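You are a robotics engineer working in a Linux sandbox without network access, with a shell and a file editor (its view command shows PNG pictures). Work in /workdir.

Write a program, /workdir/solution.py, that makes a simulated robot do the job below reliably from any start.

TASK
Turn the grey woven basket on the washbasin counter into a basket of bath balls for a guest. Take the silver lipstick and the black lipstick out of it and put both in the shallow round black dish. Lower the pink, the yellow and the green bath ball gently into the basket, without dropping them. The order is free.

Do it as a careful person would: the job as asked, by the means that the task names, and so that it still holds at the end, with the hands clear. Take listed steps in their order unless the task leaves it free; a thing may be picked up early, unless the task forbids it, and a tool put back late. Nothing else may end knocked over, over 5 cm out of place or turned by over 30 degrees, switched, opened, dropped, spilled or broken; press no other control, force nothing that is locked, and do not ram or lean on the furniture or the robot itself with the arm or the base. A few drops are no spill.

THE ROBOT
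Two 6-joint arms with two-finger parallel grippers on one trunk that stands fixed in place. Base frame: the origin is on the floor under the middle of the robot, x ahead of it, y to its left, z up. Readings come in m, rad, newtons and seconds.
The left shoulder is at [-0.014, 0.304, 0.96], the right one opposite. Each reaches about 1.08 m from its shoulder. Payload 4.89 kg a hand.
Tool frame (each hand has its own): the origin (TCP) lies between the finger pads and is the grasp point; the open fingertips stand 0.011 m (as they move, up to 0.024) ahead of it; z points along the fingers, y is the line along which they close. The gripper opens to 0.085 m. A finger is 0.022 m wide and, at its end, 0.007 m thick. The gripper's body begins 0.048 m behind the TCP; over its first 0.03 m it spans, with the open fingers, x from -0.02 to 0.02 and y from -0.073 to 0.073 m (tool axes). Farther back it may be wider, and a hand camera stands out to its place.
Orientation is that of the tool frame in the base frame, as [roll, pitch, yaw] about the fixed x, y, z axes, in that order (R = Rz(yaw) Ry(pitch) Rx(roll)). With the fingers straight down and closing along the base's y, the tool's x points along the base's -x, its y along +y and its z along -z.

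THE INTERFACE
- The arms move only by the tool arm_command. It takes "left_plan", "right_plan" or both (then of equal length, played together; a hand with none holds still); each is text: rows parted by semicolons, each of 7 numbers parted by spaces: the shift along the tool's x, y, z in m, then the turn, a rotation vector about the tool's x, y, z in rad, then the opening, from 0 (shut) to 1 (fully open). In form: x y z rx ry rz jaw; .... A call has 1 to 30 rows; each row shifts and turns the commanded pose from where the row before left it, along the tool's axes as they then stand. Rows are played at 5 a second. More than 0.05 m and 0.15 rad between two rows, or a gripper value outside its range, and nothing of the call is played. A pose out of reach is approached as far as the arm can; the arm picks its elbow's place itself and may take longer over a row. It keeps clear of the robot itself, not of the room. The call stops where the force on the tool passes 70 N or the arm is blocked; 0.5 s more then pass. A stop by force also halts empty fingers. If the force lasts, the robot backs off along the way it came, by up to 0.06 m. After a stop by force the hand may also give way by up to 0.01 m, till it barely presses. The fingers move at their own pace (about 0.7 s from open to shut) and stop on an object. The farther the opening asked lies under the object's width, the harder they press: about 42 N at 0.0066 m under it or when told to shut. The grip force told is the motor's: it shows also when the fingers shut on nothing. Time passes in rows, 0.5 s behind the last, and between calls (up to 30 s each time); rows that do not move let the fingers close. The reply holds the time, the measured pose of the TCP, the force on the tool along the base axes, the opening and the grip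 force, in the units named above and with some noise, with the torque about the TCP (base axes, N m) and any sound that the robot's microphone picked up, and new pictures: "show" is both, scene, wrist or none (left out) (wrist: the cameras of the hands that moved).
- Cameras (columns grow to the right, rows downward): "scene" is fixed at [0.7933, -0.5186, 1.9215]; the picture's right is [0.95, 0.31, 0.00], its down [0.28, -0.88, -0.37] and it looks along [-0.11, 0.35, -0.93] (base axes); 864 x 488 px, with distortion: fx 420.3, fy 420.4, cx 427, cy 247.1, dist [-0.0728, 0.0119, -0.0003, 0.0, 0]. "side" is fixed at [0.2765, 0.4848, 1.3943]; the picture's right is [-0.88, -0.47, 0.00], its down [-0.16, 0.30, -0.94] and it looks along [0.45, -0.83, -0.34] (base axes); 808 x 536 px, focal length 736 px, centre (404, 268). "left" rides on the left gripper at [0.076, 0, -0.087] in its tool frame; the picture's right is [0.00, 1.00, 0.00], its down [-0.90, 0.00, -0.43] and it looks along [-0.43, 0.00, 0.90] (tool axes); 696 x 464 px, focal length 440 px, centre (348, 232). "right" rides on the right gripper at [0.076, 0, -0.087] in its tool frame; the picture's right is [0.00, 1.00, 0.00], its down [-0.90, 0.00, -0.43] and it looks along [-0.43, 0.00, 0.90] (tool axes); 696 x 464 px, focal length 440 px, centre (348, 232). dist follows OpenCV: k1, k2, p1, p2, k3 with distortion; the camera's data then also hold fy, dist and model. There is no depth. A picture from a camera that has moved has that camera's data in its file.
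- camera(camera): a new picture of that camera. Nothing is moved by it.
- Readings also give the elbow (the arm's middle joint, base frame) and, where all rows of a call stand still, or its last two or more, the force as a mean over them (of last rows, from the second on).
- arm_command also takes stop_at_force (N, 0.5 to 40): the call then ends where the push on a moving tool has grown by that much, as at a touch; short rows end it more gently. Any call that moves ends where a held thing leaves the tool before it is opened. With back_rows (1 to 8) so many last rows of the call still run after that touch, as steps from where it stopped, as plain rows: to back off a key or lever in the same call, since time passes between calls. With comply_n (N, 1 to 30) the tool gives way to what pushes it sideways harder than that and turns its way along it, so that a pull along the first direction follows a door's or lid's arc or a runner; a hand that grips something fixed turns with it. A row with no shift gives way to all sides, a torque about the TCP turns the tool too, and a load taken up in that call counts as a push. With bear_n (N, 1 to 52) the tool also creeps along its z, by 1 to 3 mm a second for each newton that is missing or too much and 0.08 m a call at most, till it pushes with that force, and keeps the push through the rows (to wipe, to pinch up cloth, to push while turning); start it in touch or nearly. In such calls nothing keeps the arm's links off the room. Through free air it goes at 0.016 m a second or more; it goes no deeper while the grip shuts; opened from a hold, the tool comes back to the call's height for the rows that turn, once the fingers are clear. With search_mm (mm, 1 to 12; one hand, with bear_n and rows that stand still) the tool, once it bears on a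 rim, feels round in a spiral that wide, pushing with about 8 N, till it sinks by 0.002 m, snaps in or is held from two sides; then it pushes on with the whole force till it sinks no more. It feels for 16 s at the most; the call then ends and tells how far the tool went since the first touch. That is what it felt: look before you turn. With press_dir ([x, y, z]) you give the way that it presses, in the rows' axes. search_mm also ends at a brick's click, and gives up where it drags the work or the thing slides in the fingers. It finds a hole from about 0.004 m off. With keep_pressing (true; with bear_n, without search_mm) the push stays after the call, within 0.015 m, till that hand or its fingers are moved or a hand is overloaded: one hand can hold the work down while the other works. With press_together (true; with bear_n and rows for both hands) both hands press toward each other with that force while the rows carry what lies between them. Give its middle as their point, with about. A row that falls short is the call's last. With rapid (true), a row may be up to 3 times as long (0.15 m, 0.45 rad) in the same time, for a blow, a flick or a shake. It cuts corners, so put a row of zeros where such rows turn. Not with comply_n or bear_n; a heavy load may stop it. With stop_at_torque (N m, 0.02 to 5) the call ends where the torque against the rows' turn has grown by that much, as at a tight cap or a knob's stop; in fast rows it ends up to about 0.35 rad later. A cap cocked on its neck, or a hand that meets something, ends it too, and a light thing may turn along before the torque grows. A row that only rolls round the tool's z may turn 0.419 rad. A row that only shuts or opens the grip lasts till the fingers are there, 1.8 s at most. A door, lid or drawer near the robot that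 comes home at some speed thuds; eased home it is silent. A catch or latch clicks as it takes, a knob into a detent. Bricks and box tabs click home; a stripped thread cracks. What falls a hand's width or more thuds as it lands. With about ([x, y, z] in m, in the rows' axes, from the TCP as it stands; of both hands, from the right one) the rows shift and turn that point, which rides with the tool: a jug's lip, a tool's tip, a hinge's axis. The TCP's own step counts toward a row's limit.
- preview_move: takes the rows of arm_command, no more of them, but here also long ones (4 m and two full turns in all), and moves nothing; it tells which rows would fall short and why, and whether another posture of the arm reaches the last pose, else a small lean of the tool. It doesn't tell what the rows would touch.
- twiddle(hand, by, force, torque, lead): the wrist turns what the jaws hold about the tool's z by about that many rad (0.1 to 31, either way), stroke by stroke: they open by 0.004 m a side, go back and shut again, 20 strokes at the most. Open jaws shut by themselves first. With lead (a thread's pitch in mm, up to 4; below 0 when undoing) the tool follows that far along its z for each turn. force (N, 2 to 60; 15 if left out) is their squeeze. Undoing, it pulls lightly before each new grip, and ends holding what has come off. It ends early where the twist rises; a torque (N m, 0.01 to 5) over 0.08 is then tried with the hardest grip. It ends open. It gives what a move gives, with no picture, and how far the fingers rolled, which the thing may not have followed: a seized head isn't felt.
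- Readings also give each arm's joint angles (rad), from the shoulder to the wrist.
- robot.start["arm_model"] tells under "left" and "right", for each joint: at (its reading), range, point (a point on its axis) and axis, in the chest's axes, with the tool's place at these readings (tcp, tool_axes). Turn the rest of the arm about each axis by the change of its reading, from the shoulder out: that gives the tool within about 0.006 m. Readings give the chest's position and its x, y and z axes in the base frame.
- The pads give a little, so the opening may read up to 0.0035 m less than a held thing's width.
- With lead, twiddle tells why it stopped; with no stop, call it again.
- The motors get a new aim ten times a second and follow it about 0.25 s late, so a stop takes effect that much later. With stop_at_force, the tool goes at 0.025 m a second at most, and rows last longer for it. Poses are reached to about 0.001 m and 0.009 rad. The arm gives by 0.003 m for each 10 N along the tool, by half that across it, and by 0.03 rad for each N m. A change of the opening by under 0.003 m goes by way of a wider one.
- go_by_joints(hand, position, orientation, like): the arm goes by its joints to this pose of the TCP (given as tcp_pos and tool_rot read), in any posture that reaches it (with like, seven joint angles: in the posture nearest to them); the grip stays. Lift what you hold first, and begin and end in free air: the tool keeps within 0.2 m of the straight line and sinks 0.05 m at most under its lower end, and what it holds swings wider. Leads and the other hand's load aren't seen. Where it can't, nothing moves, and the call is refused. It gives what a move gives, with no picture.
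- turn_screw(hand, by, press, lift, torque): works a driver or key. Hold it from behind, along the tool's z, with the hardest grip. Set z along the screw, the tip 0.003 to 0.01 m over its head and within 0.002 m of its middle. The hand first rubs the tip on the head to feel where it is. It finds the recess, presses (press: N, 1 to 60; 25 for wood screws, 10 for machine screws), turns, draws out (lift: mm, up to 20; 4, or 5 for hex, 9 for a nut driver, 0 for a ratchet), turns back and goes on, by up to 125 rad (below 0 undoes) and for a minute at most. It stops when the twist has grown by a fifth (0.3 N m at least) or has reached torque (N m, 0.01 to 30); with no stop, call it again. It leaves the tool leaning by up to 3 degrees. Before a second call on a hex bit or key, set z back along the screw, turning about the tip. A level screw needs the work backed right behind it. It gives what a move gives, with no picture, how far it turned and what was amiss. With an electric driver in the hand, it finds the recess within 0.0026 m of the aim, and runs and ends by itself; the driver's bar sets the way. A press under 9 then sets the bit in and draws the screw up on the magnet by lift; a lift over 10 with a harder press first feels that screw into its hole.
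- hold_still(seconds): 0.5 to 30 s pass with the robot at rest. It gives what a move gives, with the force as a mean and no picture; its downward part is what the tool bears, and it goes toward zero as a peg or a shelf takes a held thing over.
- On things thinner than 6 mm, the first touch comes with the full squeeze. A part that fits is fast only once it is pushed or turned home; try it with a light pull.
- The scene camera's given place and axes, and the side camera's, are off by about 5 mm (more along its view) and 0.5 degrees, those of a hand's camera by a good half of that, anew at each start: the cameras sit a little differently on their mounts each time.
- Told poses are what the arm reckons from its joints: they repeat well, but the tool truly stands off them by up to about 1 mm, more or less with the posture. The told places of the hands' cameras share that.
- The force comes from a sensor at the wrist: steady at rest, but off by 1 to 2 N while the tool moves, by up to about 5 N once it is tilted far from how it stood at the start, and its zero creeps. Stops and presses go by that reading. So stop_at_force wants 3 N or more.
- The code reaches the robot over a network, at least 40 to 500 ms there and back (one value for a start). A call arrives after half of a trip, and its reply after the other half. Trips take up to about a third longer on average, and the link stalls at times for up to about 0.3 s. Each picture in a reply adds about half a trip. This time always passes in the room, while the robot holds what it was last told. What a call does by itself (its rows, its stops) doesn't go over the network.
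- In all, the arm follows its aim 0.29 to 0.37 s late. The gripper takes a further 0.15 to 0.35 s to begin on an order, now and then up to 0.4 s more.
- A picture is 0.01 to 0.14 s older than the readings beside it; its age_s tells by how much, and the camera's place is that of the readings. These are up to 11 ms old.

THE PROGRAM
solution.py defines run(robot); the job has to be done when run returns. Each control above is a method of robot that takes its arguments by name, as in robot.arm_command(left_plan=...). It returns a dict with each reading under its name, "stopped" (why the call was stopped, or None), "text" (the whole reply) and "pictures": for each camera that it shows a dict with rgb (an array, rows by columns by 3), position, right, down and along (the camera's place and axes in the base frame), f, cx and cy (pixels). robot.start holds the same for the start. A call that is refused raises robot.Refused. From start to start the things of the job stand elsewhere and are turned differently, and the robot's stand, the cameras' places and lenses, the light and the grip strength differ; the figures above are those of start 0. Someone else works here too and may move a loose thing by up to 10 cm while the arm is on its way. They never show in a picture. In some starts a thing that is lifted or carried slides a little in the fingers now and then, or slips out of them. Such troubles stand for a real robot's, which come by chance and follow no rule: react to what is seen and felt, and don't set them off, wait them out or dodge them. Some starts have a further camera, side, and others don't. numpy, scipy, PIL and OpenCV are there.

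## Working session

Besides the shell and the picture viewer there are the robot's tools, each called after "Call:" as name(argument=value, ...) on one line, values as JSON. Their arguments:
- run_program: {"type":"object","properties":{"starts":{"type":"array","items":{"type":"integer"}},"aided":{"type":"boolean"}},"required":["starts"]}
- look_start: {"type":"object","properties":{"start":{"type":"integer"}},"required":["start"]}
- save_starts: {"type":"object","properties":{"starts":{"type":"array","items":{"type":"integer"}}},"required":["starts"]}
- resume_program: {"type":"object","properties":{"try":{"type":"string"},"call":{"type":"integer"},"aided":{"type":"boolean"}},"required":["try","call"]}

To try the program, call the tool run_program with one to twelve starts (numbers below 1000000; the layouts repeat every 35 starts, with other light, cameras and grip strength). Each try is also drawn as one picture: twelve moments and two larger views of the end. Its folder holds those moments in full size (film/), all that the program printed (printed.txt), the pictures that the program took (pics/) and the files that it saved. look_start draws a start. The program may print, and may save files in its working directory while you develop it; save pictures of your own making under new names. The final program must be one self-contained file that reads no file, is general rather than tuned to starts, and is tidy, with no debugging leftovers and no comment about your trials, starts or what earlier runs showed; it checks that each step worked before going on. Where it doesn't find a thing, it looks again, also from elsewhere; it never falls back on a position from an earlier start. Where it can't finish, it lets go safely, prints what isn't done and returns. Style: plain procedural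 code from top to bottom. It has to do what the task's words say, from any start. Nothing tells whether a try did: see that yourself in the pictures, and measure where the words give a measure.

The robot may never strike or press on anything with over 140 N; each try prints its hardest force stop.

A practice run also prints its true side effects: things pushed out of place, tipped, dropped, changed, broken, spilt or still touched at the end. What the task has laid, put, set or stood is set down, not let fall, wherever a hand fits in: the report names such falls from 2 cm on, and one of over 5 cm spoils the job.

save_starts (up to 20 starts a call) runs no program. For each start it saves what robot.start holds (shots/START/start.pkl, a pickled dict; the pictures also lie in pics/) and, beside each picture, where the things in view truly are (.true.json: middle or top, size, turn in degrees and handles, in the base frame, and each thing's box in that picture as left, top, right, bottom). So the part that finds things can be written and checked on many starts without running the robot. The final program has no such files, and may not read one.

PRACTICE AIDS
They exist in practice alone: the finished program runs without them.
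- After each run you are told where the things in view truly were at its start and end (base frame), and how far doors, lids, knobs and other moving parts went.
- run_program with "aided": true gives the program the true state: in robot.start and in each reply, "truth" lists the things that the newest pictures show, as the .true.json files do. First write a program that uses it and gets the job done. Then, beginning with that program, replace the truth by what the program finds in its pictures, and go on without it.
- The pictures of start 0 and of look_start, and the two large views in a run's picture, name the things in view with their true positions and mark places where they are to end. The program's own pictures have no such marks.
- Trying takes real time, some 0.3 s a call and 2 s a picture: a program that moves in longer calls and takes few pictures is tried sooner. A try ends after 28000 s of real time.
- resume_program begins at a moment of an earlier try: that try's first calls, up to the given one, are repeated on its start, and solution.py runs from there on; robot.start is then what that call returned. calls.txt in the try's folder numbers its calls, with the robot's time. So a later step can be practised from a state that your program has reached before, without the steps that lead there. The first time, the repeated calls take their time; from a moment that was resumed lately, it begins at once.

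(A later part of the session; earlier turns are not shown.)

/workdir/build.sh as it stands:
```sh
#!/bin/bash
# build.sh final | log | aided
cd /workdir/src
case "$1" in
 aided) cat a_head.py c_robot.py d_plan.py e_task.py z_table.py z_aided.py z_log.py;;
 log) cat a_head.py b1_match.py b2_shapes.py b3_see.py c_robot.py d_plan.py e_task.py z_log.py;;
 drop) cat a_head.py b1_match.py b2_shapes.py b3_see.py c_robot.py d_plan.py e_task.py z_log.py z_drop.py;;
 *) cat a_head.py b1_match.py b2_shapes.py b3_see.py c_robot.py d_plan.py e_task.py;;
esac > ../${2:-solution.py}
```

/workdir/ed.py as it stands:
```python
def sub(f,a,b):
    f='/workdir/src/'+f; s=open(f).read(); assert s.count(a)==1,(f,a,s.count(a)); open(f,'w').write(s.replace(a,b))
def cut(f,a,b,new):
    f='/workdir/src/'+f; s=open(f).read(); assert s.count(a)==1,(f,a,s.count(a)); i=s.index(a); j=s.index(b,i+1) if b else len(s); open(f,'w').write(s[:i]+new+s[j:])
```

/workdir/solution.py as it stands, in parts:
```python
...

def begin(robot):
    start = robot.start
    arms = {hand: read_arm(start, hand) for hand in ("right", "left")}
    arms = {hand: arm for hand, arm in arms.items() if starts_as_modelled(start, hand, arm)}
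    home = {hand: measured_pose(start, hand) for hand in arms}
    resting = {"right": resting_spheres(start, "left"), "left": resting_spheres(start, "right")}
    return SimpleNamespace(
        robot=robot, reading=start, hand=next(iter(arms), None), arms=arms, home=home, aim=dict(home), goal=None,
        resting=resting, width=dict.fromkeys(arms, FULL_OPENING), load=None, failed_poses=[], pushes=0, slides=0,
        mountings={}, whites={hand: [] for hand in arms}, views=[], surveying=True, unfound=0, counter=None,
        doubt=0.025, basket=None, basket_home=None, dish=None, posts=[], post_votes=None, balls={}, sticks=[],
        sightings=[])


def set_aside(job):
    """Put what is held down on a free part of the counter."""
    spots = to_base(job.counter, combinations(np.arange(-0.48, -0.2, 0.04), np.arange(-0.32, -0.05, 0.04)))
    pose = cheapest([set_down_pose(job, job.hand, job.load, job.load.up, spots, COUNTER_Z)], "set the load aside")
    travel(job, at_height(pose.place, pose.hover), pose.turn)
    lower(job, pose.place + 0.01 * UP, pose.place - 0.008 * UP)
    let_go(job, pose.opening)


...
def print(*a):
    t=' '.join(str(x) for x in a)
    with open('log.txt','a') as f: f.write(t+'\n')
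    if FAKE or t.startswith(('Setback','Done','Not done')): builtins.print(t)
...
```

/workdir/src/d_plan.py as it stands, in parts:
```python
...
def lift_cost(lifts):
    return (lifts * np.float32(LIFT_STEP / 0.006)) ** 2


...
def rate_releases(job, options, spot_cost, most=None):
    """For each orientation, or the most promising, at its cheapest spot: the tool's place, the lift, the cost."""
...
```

Call:
run_program(starts=[3528,1008,3598,3668,60,3533], aided=true)

```text
start 3528: the program ran to its end; ended at 605 s after 281 calls; force stops 0; side effects: none; picture: runs/032_start3528/film.png
truly, at the start (base frame, m): lipstick middle [0.824, 0.248, 0.887], turned -80.0 degrees; ring dish middle [0.96, 0.241, 0.912], turned -90.0 degrees; bath fizzer middle [0.634, 0.364, 0.874], turned -73.0 degrees; woven basket middle [0.8, 0.26, 0.894], turned -90.0 degrees; bath fizzer middle [0.668, 0.28, 0.874], turned -80.0 degrees; bath fizzer middle [0.689, 0.184, 0.874], turned -16.0 degrees; room spray bottle middle [0.654, 0.433, 1.179], turned -160.0 degrees; spray trigger middle [0.645, 0.458, 1.238], turned to -0.0 degrees (shut 0.0, open 22.0); scent refill box middle [0.715, 0.428, 1.169], turned -84.0 degrees; candle glass middle [0.648, 0.558, 1.117], turned -90.0 degrees; first aid tin lid middle [0.612, 0.668, 1.155], turned to -0.0 degrees (shut 0.0, open 100.0); first aid tin middle [0.612, 0.668, 1.111], turned -90.0 degrees; eucalyptus lotion bottle middle [0.715, 0.652, 1.159], turned -70.0 degrees
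truly, at the end (base frame, m): lipstick middle [0.94, 0.225, 0.888], turned -80.0 degrees; ring dish middle [0.96, 0.241, 0.912], turned -90.0 degrees; lipstick middle [0.946, 0.267, 0.888], turned -128.0 degrees; bath fizzer middle [0.765, 0.244, 0.884], turned -23.0 degrees; woven basket middle [0.79, 0.268, 0.894], turned -91.0 degrees; bath fizzer middle [0.815, 0.262, 0.878], turned -92.0 degrees; bath fizzer middle [0.769, 0.303, 0.878], turned -65.0 degrees; room spray bottle middle [0.654, 0.433, 1.179], turned -160.0 degrees; spray trigger middle [0.645, 0.458, 1.238], turned to -0.0 degrees (shut 0.0, open 22.0); scent refill box middle [0.715, 0.428, 1.169], turned -84.0 degrees; candle glass middle [0.648, 0.558, 1.117], turned -90.0 degrees; first aid tin lid middle [0.612, 0.668, 1.155], turned to -0.0 degrees (shut 0.0, open 100.0); first aid tin middle [0.612, 0.668, 1.111], turned -90.0 degrees; eucalyptus lotion bottle middle [0.715, 0.652, 1.159], turned -70.0 degrees
truly, parts that move: spray trigger turns from 0 (shut) to 22 (open) degrees: -0 at the start, -0 to -0 on the way, -0 at the end; first aid tin lid turns from 0 (shut) to 100 (open) degrees: -0 at the start, -0 to -0 on the way, -0 at the end; soap dispenser pump slides from 0 (shut) to 14 (open) mm: -0 at the start, -0 to -0 on the way, -0 at the end
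Done: the lipsticks are in the dish, the balls in the basket.

start 1008: the program ran to its end; ended at 447 s after 197 calls; force stops 0; side effects: none; picture: runs/032_start1008/film.png
truly, at the start (base frame, m): lipstick middle [0.824, 0.248, 0.887], turned -80.0 degrees; ring dish middle [0.96, 0.241, 0.912], turned -90.0 degrees; bath fizzer middle [0.634, 0.364, 0.874], turned -73.0 degrees; woven basket middle [0.8, 0.26, 0.894], turned -90.0 degrees; bath fizzer middle [0.668, 0.28, 0.874], turned -80.0 degrees; bath fizzer middle [0.689, 0.184, 0.874], turned -16.0 degrees; spray trigger middle [0.645, 0.458, 1.238], turned to -0.0 degrees (shut 0.0, open 22.0); room spray bottle middle [0.654, 0.433, 1.179], turned -160.0 degrees; scent refill box middle [0.715, 0.428, 1.169], turned -84.0 degrees; candle glass middle [0.648, 0.558, 1.117], turned -90.0 degrees; first aid tin lid middle [0.612, 0.668, 1.155], turned to -0.0 degrees (shut 0.0, open 100.0); heater stop valve middle [0.638, 0.621, 1.378], turned to 90.0 degrees (shut 0.0, open 90.0); first aid tin middle [0.612, 0.668, 1.111], turned -90.0 degrees
truly, at the end (base frame, m): lipstick middle [0.939, 0.223, 0.888], turned -80.0 degrees; ring dish middle [0.96, 0.241, 0.912], turned -90.0 degrees; lipstick middle [0.947, 0.254, 0.888], turned -112.0 degrees; bath fizzer middle [0.776, 0.236, 0.878], turned -144.0 degrees; woven basket middle [0.8, 0.259, 0.894], turned -88.0 degrees; bath fizzer middle [0.825, 0.261, 0.878], turned -111.0 degrees; bath fizzer middle [0.777, 0.293, 0.878], turned 28.0 degrees; spray trigger middle [0.645, 0.458, 1.238], turned to -0.0 degrees (shut 0.0, open 22.0); room spray bottle middle [0.654, 0.433, 1.179], turned -160.0 degrees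; scent refill box middle [0.715, 0.428, 1.169], turned -84.0 degrees; candle glass middle [0.648, 0.558, 1.117], turned -90.0 degrees; first aid tin lid middle [0.612, 0.668, 1.155], turned to -0.0 degrees (shut 0.0, open 100.0); heater stop valve middle [0.638, 0.621, 1.378], turned to 90.0 degrees (shut 0.0, open 90.0); first aid tin middle [0.612, 0.668, 1.111], turned -90.0 degrees
truly, parts that move: spray trigger turns from 0 (shut) to 22 (open) degrees: -0 at the start, -0 to -0 on the way, -0 at the end; first aid tin lid turns from 0 (shut) to 100 (open) degrees: -0 at the start, -0 to -0 on the way, -0 at the end; heater stop valve turns from 0 (shut) to 90 (open) degrees: 90 at the start, 90 to 90 on the way, 90 at the end; soap dispenser pump slides from 0 (shut) to 14 (open) mm: -0 at the start, -0 to -0 on the way, -0 at the end
Done: the lipsticks are in the dish, the balls in the basket.

start 3598: the program ran to its end; ended at 455 s after 199 calls; force stops 0; side effects: none; picture: runs/032_start3598/film.png
truly, at the start (base frame, m): lipstick middle [0.824, 0.248, 0.887], turned -80.0 degrees; ring dish middle [0.96, 0.241, 0.912], turned -90.0 degrees; bath fizzer middle [0.634, 0.364, 0.874], turned -73.0 degrees; woven basket middle [0.8, 0.26, 0.894], turned -90.0 degrees; bath fizzer middle [0.668, 0.28, 0.874], turned -80.0 degrees; bath fizzer middle [0.689, 0.184, 0.874], turned -16.0 degrees; spray trigger middle [0.645, 0.458, 1.238], turned to -0.0 degrees (shut 0.0, open 22.0); room spray bottle middle [0.654, 0.433, 1.179], turned -160.0 degrees; scent refill box middle [0.715, 0.428, 1.169], turned -84.0 degrees; heater stop valve middle [0.638, 0.621, 1.378], turned to 90.0 degrees (shut 0.0, open 90.0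); candle glass middle [0.648, 0.558, 1.117], turned -90.0 degrees; first aid tin lid middle [0.612, 0.668, 1.155], turned to -0.0 degrees (shut 0.0, open 100.0); first aid tin middle [0.612, 0.668, 1.111], turned -90.0 degrees; eucalyptus lotion bottle cap middle [0.715, 0.652, 1.237], turned -70.0 degrees; eucalyptus lotion bottle middle [0.715, 0.652, 1.159], turned -70.0 degrees
truly, at the end (base frame, m): lipstick middle [0.938, 0.225, 0.888], turned -96.0 degrees; ring dish middle [0.96, 0.241, 0.912], turned -90.0 degrees; lipstick middle [0.949, 0.258, 0.888], turned -130.0 degrees; bath fizzer middle [0.774, 0.222, 0.878], turned -76.0 degrees; woven basket middle [0.799, 0.257, 0.894], turned -90.0 degrees; bath fizzer middle [0.814, 0.259, 0.878], turned -114.0 degrees; bath fizzer middle [0.777, 0.291, 0.878], turned 13.0 degrees; spray trigger middle [0.645, 0.458, 1.238], turned to -0.0 degrees (shut 0.0, open 22.0); room spray bottle middle [0.654, 0.433, 1.179], turned -160.0 degrees; scent refill box middle [0.715, 0.428, 1.169], turned -84.0 degrees; heater stop valve middle [0.638, 0.621, 1.378], turned to 90.0 degrees (shut 0.0, open 90.0); candle glass middle [0.648, 0.558, 1.117], turned -90.0 degrees; first aid tin lid middle [0.612, 0.668, 1.155], turned to -0.0 degrees (shut 0.0, open 100.0); first aid tin middle [0.612, 0.668, 1.111], turned -90.0 degrees; eucalyptus lotion bottle cap middle [0.715, 0.652, 1.237], turned -70.0 degrees; eucalyptus lotion bottle middle [0.715, 0.652, 1.159], turned -70.0 degrees
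truly, parts that move: spray trigger turns from 0 (shut) to 22 (open) degrees: -0 at the start, -0 to -0 on the way, -0 at the end; heater stop valve turns from 0 (shut) to 90 (open) degrees: 90 at the start, 90 to 90 on the way, 90 at the end; first aid tin lid turns from 0 (shut) to 100 (open) degrees: -0 at the start, -0 to -0 on the way, -0 at the end; soap dispenser pump slides from 0 (shut) to 14 (open) mm: -0 at the start, -0 to -0 on the way, -0 at the end
Done: the lipsticks are in the dish, the balls in the basket.

start 3668: the program ran to its end; ended at 505 s after 241 calls; force stops 0; side effects: none; picture: runs/032_start3668/film.png
truly, at the start (base frame, m): lipstick middle [0.824, 0.248, 0.887], turned -80.0 degrees; ring dish middle [0.96, 0.241, 0.912], turned -90.0 degrees; lipstick middle [0.78, 0.218, 0.887], turned -80.0 degrees; bath fizzer middle [0.634, 0.364, 0.874], turned -73.0 degrees; woven basket middle [0.8, 0.26, 0.894], turned -90.0 degrees; bath fizzer middle [0.668, 0.28, 0.874], turned -80.0 degrees; bath fizzer middle [0.689, 0.184, 0.874], turned -16.0 degrees; room spray bottle middle [0.654, 0.433, 1.179], turned -160.0 degrees; scent refill box middle [0.715, 0.428, 1.169], turned -84.0 degrees; candle glass middle [0.648, 0.558, 1.117], turned -90.0 degrees; first aid tin lid middle [0.612, 0.668, 1.155], turned to -0.0 degrees (shut 0.0, open 100.0); first aid tin middle [0.612, 0.668, 1.111], turned -90.0 degrees; eucalyptus lotion bottle cap middle [0.715, 0.652, 1.237], turned -70.0 degrees; eucalyptus lotion bottle middle [0.715, 0.652, 1.159], turned -70.0 degrees
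truly, at the end (base frame, m): lipstick middle [0.933, 0.251, 0.888], turned -57.0 degrees; ring dish middle [0.96, 0.241, 0.912], turned -90.0 degrees; lipstick middle [0.949, 0.219, 0.888], turned -144.0 degrees; bath fizzer middle [0.815, 0.255, 0.878], turned 170.0 degrees; woven basket middle [0.798, 0.262, 0.894], turned -88.0 degrees; bath fizzer middle [0.776, 0.286, 0.878], turned -28.0 degrees; bath fizzer middle [0.774, 0.226, 0.878], turned -38.0 degrees; room spray bottle middle [0.654, 0.433, 1.179], turned -160.0 degrees; scent refill box middle [0.715, 0.428, 1.169], turned -84.0 degrees; candle glass middle [0.648, 0.558, 1.117], turned -90.0 degrees; first aid tin lid middle [0.612, 0.668, 1.155], turned to -0.0 degrees (shut 0.0, open 100.0); first aid tin middle [0.612, 0.668, 1.111], turned -90.0 degrees; eucalyptus lotion bottle cap middle [0.715, 0.652, 1.237], turned -70.0 degrees; eucalyptus lotion bottle middle [0.715, 0.652, 1.159], turned -70.0 degrees
truly, parts that move: first aid tin lid turns from 0 (shut) to 100 (open) degrees: -0 at the start, -0 to -0 on the way, -0 at the end; soap dispenser pump slides from 0 (shut) to 14 (open) mm: -0 at the start, -0 to -0 on the way, -0 at the end
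Done: the lipsticks are in the dish, the balls in the basket.

start 60: the program ran to its end; ended at 308 s after 129 calls; force stops 0; side effects: none; picture: runs/032_start60/film.png
truly, at the start (base frame, m): lipstick middle [0.829, -0.29, 0.887], turned -34.0 degrees; ring dish middle [0.92, -0.437, 0.912], turned -135.0 degrees; lipstick middle [0.82, -0.343, 0.887], turned -34.0 degrees; bath fizzer middle [0.778, -0.141, 0.874], turned -135.0 degrees; woven basket middle [0.804, -0.299, 0.894], turned -44.0 degrees; bath fizzer middle [0.741, -0.204, 0.874], turned -59.0 degrees; bath fizzer middle [0.665, -0.264, 0.874], turned 12.0 degrees; basin tap lever middle [0.707, -0.698, 0.953], turned to -0.0 degrees (shut 0.0, open 25.0); basin tap heat collar middle [0.72, -0.711, 0.936], turned to 0.0 degrees (shut 45.0, open -45.0)
truly, at the end (base frame, m): lipstick middle [0.901, -0.439, 0.888], turned -135.0 degrees; ring dish middle [0.92, -0.437, 0.912], turned -135.0 degrees; lipstick middle [0.918, -0.409, 0.888], turned -79.0 degrees; bath fizzer middle [0.825, -0.294, 0.878], turned -164.0 degrees; woven basket middle [0.804, -0.3, 0.894], turned -45.0 degrees; bath fizzer middle [0.775, -0.299, 0.878], turned 51.0 degrees; bath fizzer middle [0.811, -0.342, 0.878], turned -9.0 degrees; basin tap lever middle [0.707, -0.698, 0.953], turned to -0.0 degrees (shut 0.0, open 25.0); basin tap heat collar middle [0.72, -0.711, 0.936], turned to 0.0 degrees (shut 45.0, open -45.0)
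truly, parts that move: basin tap lever turns from 0 (shut) to 25 (open) degrees: -0 at the start, -0 to -0 on the way, -0 at the end; basin tap heat collar turns from 45 (shut) to -45 (open) degrees: 0 at the start, 0 to 0 on the way, 0 at the end; spray trigger turns from 0 (shut) to 22 (open) degrees: -0 at the start, -0 to -0 on the way, -0 at the end; soap dispenser pump slides from 0 (shut) to 14 (open) mm: -0 at the start, -0 to -0 on the way, -0 at the end
Done: the lipsticks are in the dish, the balls in the basket.

start 3533: the program ran to its end; ended at 393 s after 186 calls; force stops 0; side effects: none; picture: runs/032_start3533/film.png
truly, at the start (base frame, m): lipstick middle [0.864, 0.023, 0.887], turned 27.0 degrees; ring dish middle [1.01, -0.009, 0.912], turned -90.0 degrees; lipstick middle [0.906, -0.01, 0.887], turned 27.0 degrees; bath fizzer middle [0.667, 0.116, 0.874], turned 58.0 degrees; woven basket middle [0.86, -0.003, 0.894], turned 17.0 degrees; bath fizzer middle [0.669, 0.029, 0.874], turned -9.0 degrees; bath fizzer middle [0.677, -0.041, 0.874], turned 88.0 degrees; first aid tin middle [0.662, 0.418, 1.111], turned -90.0 degrees; candle glass middle [0.698, 0.308, 1.117], turned -90.0 degrees; first aid tin lid middle [0.662, 0.418, 1.155], turned to -0.0 degrees (shut 0.0, open 100.0); room spray bottle middle [0.704, 0.183, 1.179], turned -160.0 degrees; toothpaste box middle [0.684, 0.514, 1.13], turned -87.0 degrees; eucalyptus lotion bottle middle [0.765, 0.402, 1.159], turned -70.0 degrees; scent refill box middle [0.765, 0.178, 1.169], turned -84.0 degrees; eucalyptus lotion bottle cap middle [0.765, 0.402, 1.237], turned -70.0 degrees; heater stop valve middle [0.688, 0.371, 1.378], turned to 90.0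 degrees (shut 0.0, open 90.0)
truly, at the end (base frame, m): lipstick middle [0.993, -0.021, 0.888], turned -26.0 degrees; ring dish middle [1.01, -0.009, 0.912], turned -90.0 degrees; bath fizzer middle [0.886, -0.019, 0.878], turned 36.0 degrees; woven basket middle [0.86, -0.005, 0.894], turned 17.0 degrees; bath fizzer middle [0.838, -0.038, 0.878], turned -65.0 degrees; bath fizzer middle [0.82, 0.008, 0.878], turned 115.0 degrees; first aid tin middle [0.662, 0.418, 1.111], turned -90.0 degrees; candle glass middle [0.698, 0.308, 1.117], turned -90.0 degrees; first aid tin lid middle [0.662, 0.418, 1.155], turned to -0.0 degrees (shut 0.0, open 100.0); room spray bottle middle [0.704, 0.183, 1.179], turned -160.0 degrees; toothpaste box middle [0.684, 0.514, 1.13], turned -87.0 degrees; eucalyptus lotion bottle middle [0.765, 0.402, 1.159], turned -70.0 degrees; scent refill box middle [0.765, 0.178, 1.169], turned -84.0 degrees; eucalyptus lotion bottle cap middle [0.765, 0.402, 1.237], turned -70.0 degrees; heater stop valve middle [0.688, 0.371, 1.378], turned to 90.0 degrees (shut 0.0, open 90.0)
truly, parts that move: first aid tin lid turns from 0 (shut) to 100 (open) degrees: -0 at the start, -0 to -0 on the way, -0 at the end; heater stop valve turns from 0 (shut) to 90 (open) degrees: 90 at the start, 90 to 90 on the way, 90 at the end; soap dispenser pump slides from 0 (shut) to 14 (open) mm: -0 at the start, -0 to -0 on the way, -0 at the end
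Done: the lipsticks are in the dish, the balls in the basket.
```

```bash
cd /workdir; for r in runs/032_start*; do echo "=== $r"; grep -E "freedom.*shift|^== |Setback|basket_place.*lift" $r/log.txt | awk '/basket_place/{last=$0; next} {if(prev=="put_ball") {n=split(last,a," "); print "LIFT " a[n-1]} ; if($1=="=="){prev=$2; print $2} else {prev=""; print}}' | tr '\n' '|' | sed 's/  */ /g' | fold -w 220; echo; done
```

```text
=== runs/032_start1008
survey| freedom 4 shift [-0.012 -0.012] -> 8 7s|shift_basket|pick_up|put_stick|pick_up|put_stick|pick_up|put_stick|pick_up|put_ball|LIFT 18.8| freedom 8 shift [-0.024 -0. ] -> 19 6s|shift_basket|make_room|make_room|pick_
up|put_ball|LIFT 27.8| freedom 29 shift [-0.072 -0.037] -> 279 16s|shift_basket|pick_up|put_ball|LIFT 25.2|shift_basket|survey|
=== runs/032_start3528
survey| freedom 4 shift [ 0. -0.012] -> 12 6s|shift_basket|pick_up|put_stick|pick_up|put_stick| freedom 10 shift [0.012 0. ] -> 12 3s|shift_basket| freedom 8 shift [0.012 0. ] -> 10 4s|shift_basket|pick_up|put_stick|pick
_up|put_ball|LIFT 18.8| freedom 6 shift [-0.06 -0. ] -> 18 5s|shift_basket|make_room|make_room|make_room|make_room|make_room|make_room|pick_up|put_ball|LIFT 25.5| freedom 19 shift [-0.06 -0.024] -> 153 11s|shift_basket| 
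freedom 146 shift [-0.036 -0.024] -> 260 11s|shift_basket|pick_up|put_ball|LIFT 30.0|shift_basket|survey|
=== runs/032_start3533
survey| freedom 233 shift [-0.036 -0.024] -> 450 11s|shift_basket|pick_up|put_stick|pick_up|put_stick|pick_up|put_stick|pick_up|put_ball|LIFT 0.0|make_room|make_room|pick_up|put_ball|LIFT 11.0|make_room|pick_up|put_ball|
LIFT 8.0|shift_basket|survey|
=== runs/032_start3598
survey| freedom 4 shift [ 0. -0.012] -> 8 6s|shift_basket| freedom 6 shift [-0.024 -0. ] -> 10 5s|shift_basket|pick_up|put_stick|pick_up|put_stick|pick_up|put_stick|pick_up|put_ball|LIFT 18.8| freedom 10 shift [-0.012 -0
.012] -> 35 5s|shift_basket|make_room|pick_up|put_ball|LIFT 27.8| freedom 41 shift [-0.072 -0.013] -> 235 11s|shift_basket|pick_up|put_ball|LIFT 35.5|shift_basket|survey|
=== runs/032_start3668
survey| freedom 4 shift [-0. -0.012] -> 6 6s|shift_basket|pick_up|put_stick|pick_up|put_stick|pick_up|put_stick|pick_up|put_ball|LIFT 18.8| freedom 6 shift [-0.036 0. ] -> 18 4s|shift_basket|make_room|make_room|make_room
|make_room|pick_up|put_ball|LIFT 19.8| freedom 41 shift [-0.072 -0.012] -> 229 10s|shift_basket| freedom 223 shift [-0.024 -0.024] -> 365 9s|shift_basket|pick_up|put_ball|LIFT 15.0|shift_basket|survey|
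=== runs/032_start60
survey|pick_up|put_stick|pick_up|put_stick|pick_up|put_ball|LIFT 0.0|make_room|make_room|pick_up|put_ball|LIFT 8.0|pick_up|put_ball|LIFT 15.0|survey|
```

View /workdir/runs/032_start3528/film.png

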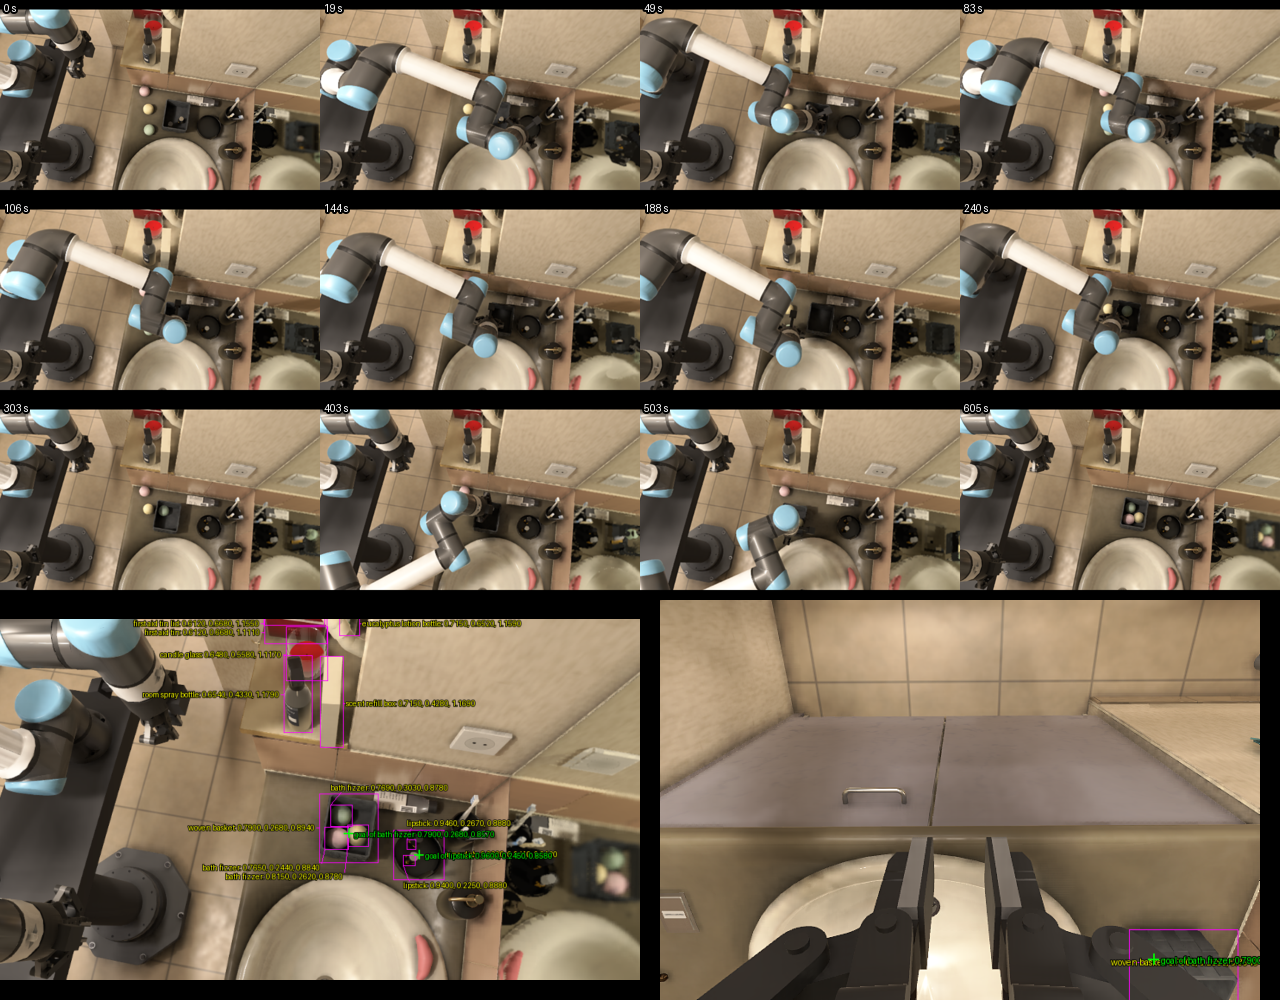

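```bash
cd /workdir && ./build.sh final && python -m py_compile solution.py && wc -l solution.py && awk 'length>120{print FILENAME": "FNR": "length}' solution.py; grep -nE "truth|pickle|open\(|time\.|debug|TODO|station|start [0-9]|layout|trial" solution.py; python - <<'E'
import ast,re,builtins
s=open('/workdir/solution.py').read(); t=ast.parse(s)
names=[n.id for n in ast.walk(t) if isinstance(n,ast.Name) and isinstance(n.ctx,ast.Load)]
top=[]
for n in t.body:
    if isinstance(n,(ast.FunctionDef,ast.ClassDef)): top.append(n.name)
    elif isinstance(n,ast.Assign): top+=[x.id for g in n.targets for x in ast.walk(g) if isinstance(x,ast.Name)]
    elif isinstance(n,(ast.Import,ast.ImportFrom)): top+=[(a.asname or a.name) for a in n.names]
print('unused top',[x for x in top if x not in names]); print('dups',{x for x in top if top.count(x)>1})
for f in [n for n in t.body if isinstance(n,ast.FunctionDef)]:
    st={n.id for n in ast.walk(f) if isinstance(n,ast.Name) and isinstance(n.ctx,ast.Store)}|{a.arg for n in ast.walk(f) if isinstance(n,ast.arguments) for a in n.args+([n.vararg] if n.vararg else [])+([n.kwarg] if n.kwarg else [])}|{n.name for n in ast.walk(f) if isinstance(n,(ast.FunctionDef,ast.ExceptHandler)) and n is not f and n.name}
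    ld={n.id for n in ast.walk(f) if isinstance(n,ast.Name) and isinstance(n.ctx,ast.Load)}
    if st-ld-{'_'}: print(f.name,'unused',st-ld-{'_'})
    if ld-st-set(top)-set(dir(builtins)): print(f.name,'undefined',ld-st-set(top)-set(dir(builtins)))
used=set(re.findall(r'job\.(\w+)',s)); b=s[s.index('def begin'):s.index('def set_aside')]; print('attrs not in begin',[a for a in used if a+'=' not in b])
E
diff final_v1.py solution.py | grep '^>' | head -150; cp solution.py final_v3.py
```

```text
1697 solution.py
1155:            trial = SimpleNamespace(hand=hand, turns=turns[rows], lifts=wall_lifts()[rows])
1156:            kept.append(rows[np.isfinite(rate_releases(job, trial, lift_cost(trial.lifts) + off_middle())[2])])
unused top ['run']
dups set()
attrs not in begin []
> STICK_SPACING = 0.031                             # nearer than this, the square bases of two lipsticks may touch
> def basket_near(view, frame, reach=0.006, pull=0.001):
>     shifts = np.arange(-reach, reach + 0.001, 0.003)
>                [0.001, 0.001, 0.015], 0.001 / pixel_size(view, RIM_Z), keep=9, pull=pull, anchor=frame)[0]
>         near, further = basket_near(view, job.basket), basket_near(view, job.basket, reach=0.024, pull=0.0)
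>         moved = further.score > max(near.score + 0.1, 0.4) and further.share > 0.3 and further.weakest > 0.3
>         best = further if moved else near
>         elif can_miss(job, view, at_height(job.basket, RIM_Z)):
>             if moved or best.share > 0.5 and (best.score < 0.25 or weakest_side(view, best.pose, 0.0015)[0] < 0.32):
>     if job.basket_home is None and sticks_in_basket(job):
>         job.basket_home = job.basket
> def crowding(distance, least):
>     """The cost of two lipsticks being this near to each other."""
>     return np.where(distance < least, np.inf, 40 * np.maximum(0.04 - distance, 0))
> 
> 
> def set_down_pose(job, hand, load, up, spots, floor, spot_cost=0.0, leave_room=False):
>     """The best pose at which to set a held thing down on one of the spots; up, in tool axes, is to point upward.
> 
>     With leave_room, a spot counts as better if another one, far enough from it, stays within reach.
>     """
>             spot_cost = spot_cost + crowding(apart(spots, stick.mean(0)), STICK_SPACING if up is load.up else 0)
>     cost += spot_cost[spot]
>     if leave_room:
>         easiest = np.minimum(cost.reshape(-1, len(spots)).min(0), 9)
>         second = np.min(easiest + crowding(cdist(spots, spots), STICK_SPACING + 0.004), 1)
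>         cost += np.minimum((second - easiest.min()) / 2, 3)[spot]
>     cost -= 0.3 * (apart(places, job.aim[hand][0]) < 0.006)
>     return choice(hand, places, turns, cost, hover=load.carry, opening=opening)
>     spots = job.dish + np.vstack([0.021 * ring(12), 0.029 * ring(18)])
>     first = not any(in_dish(job, stick.mean(0)) for stick in job.sticks)
>     near_rim = 100 * (apart(spots, job.dish) - 0.021)
>     poses = [set_down_pose(job, hand, load, load.up, spots, DISH_FLOOR_Z, near_rim, leave_room=first)]
>     stuck = load is job.load and len(job.failed_poses) > 1
>     if poses[0].cost > 4 + first and (stuck or apart(load.source.mean(0), job.basket) > 0.022):
> def can_slide(job, shift, leeway=0.0):
>             to_local(job.counter, walls)[..., 0] + COUNTER_SIZE[0] - 0.03]
>     return np.all(gaps[1:] + leeway > np.minimum(gaps[0] - 0.001, 0.003))
> def rim_grasp(job, shift, leeway=0.0):
>     """The best grasp of the basket's wall with which to shift it, or None if that shift cannot be made."""
>     if not can_slide(job, shift, leeway):
>         return None
>     cost = 2 * np.abs(lean) + 20 * np.abs(along)
>         for part in (shift / 2, shift):
>             total += rate(with_basket_shifted(job, part), hand, places + part, turns, RIM_OPENING, EMPTY_HOVER, 0.005)
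>     return min((grasp for grasp in grasps if np.isfinite(grasp.cost)), key=lambda grasp: grasp.cost, default=None)
>     return 0.0 if job.basket_home is None else apart(basket, job.basket_home)
>             if (merit > most and rim_grasp(job, shift)
>         if rim_grasp(job, shift) and within_reach(with_basket_shifted(job, shift)) > now:
>             return shift
>     """The shift that takes a displaced basket nearest to where it first stood, or None."""
>     if not basket_displaced(job) or job.slides >= 8:
>         return None
>     offsets = combinations(np.arange(-15, 16) * 0.01, np.arange(-15, 16) * 0.01, [0])
>     offsets = offsets[np.linalg.norm(offsets, axis=-1) < out_of_place(job, job.basket) - 0.01]
>     shifts = (at_height(job.basket_home - job.basket, 0) + offset for offset in sorted(offsets, key=np.linalg.norm))
>     return next((shift for shift in shifts if rim_grasp(job, shift)), None)
>     """Take a hand camera to a clear pose over the target, a new one each time, and look; with none, look from here."""
>     view = min(views, key=lambda option: option.cost)
>     if np.isfinite(view.cost):
>         job.views = job.views[-3:] + [view.place + view.turn @ CAMERA_PLACE]
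>         take_over(job, view.hand)
>         travel(job, view.place, view.turn)
>     The fingers narrow before the move and widen after it, where there is known to be room for that.
>     Returns the pose, or None if the look shows that there is nothing to do.
>         if not job.load and job.width[job.hand] > pose.opening:
>         if not job.load and job.width[job.hand] < pose.opening:
>             set_opening(job, pose.opening)
>     if not touched and in_dish(job, pose.place):
>     if not touched:
>     """Slide the basket by its wall, unless a closer look shows that the way is not free."""
>     grasp = hover_over(job, lambda: rim_grasp(job, shift, leeway=0.002))
>     if grasp is None:
>         return
>     if job.basket_home is None:
>         job.basket_home = job.basket
>     job.basket = job.basket + made
>     elif balls_to_move(job) and job.slides < 3 and (shift := plan_shift(job)) is not None:
>     elif balls_to_move(job) and job.pushes < 6 and (push := plan_push(job)):
>         doubt=0.025, basket=None, basket_home=None, dish=None, posts=[], post_votes=None, balls={}, sticks=[],
>         sightings=[])
>                 job.failed_poses, job.pushes, job.slides = [], 0, 0
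```

```bash
cd /workdir && cat > e1.py <<'E'
from ed import *
sub('d_plan.py','trial = SimpleNamespace(hand=hand','some = SimpleNamespace(hand=hand')
sub('d_plan.py','rate_releases(job, trial, lift_cost(trial.lifts)','rate_releases(job, some, lift_cost(some.lifts)')
E
python e1.py && ./build.sh final && python -m py_compile solution.py && cp solution.py final_v3.py && md5sum solution.py
```

```text
a289ea0f1d707f8a01885f1bb7a3f4be  solution.py
```

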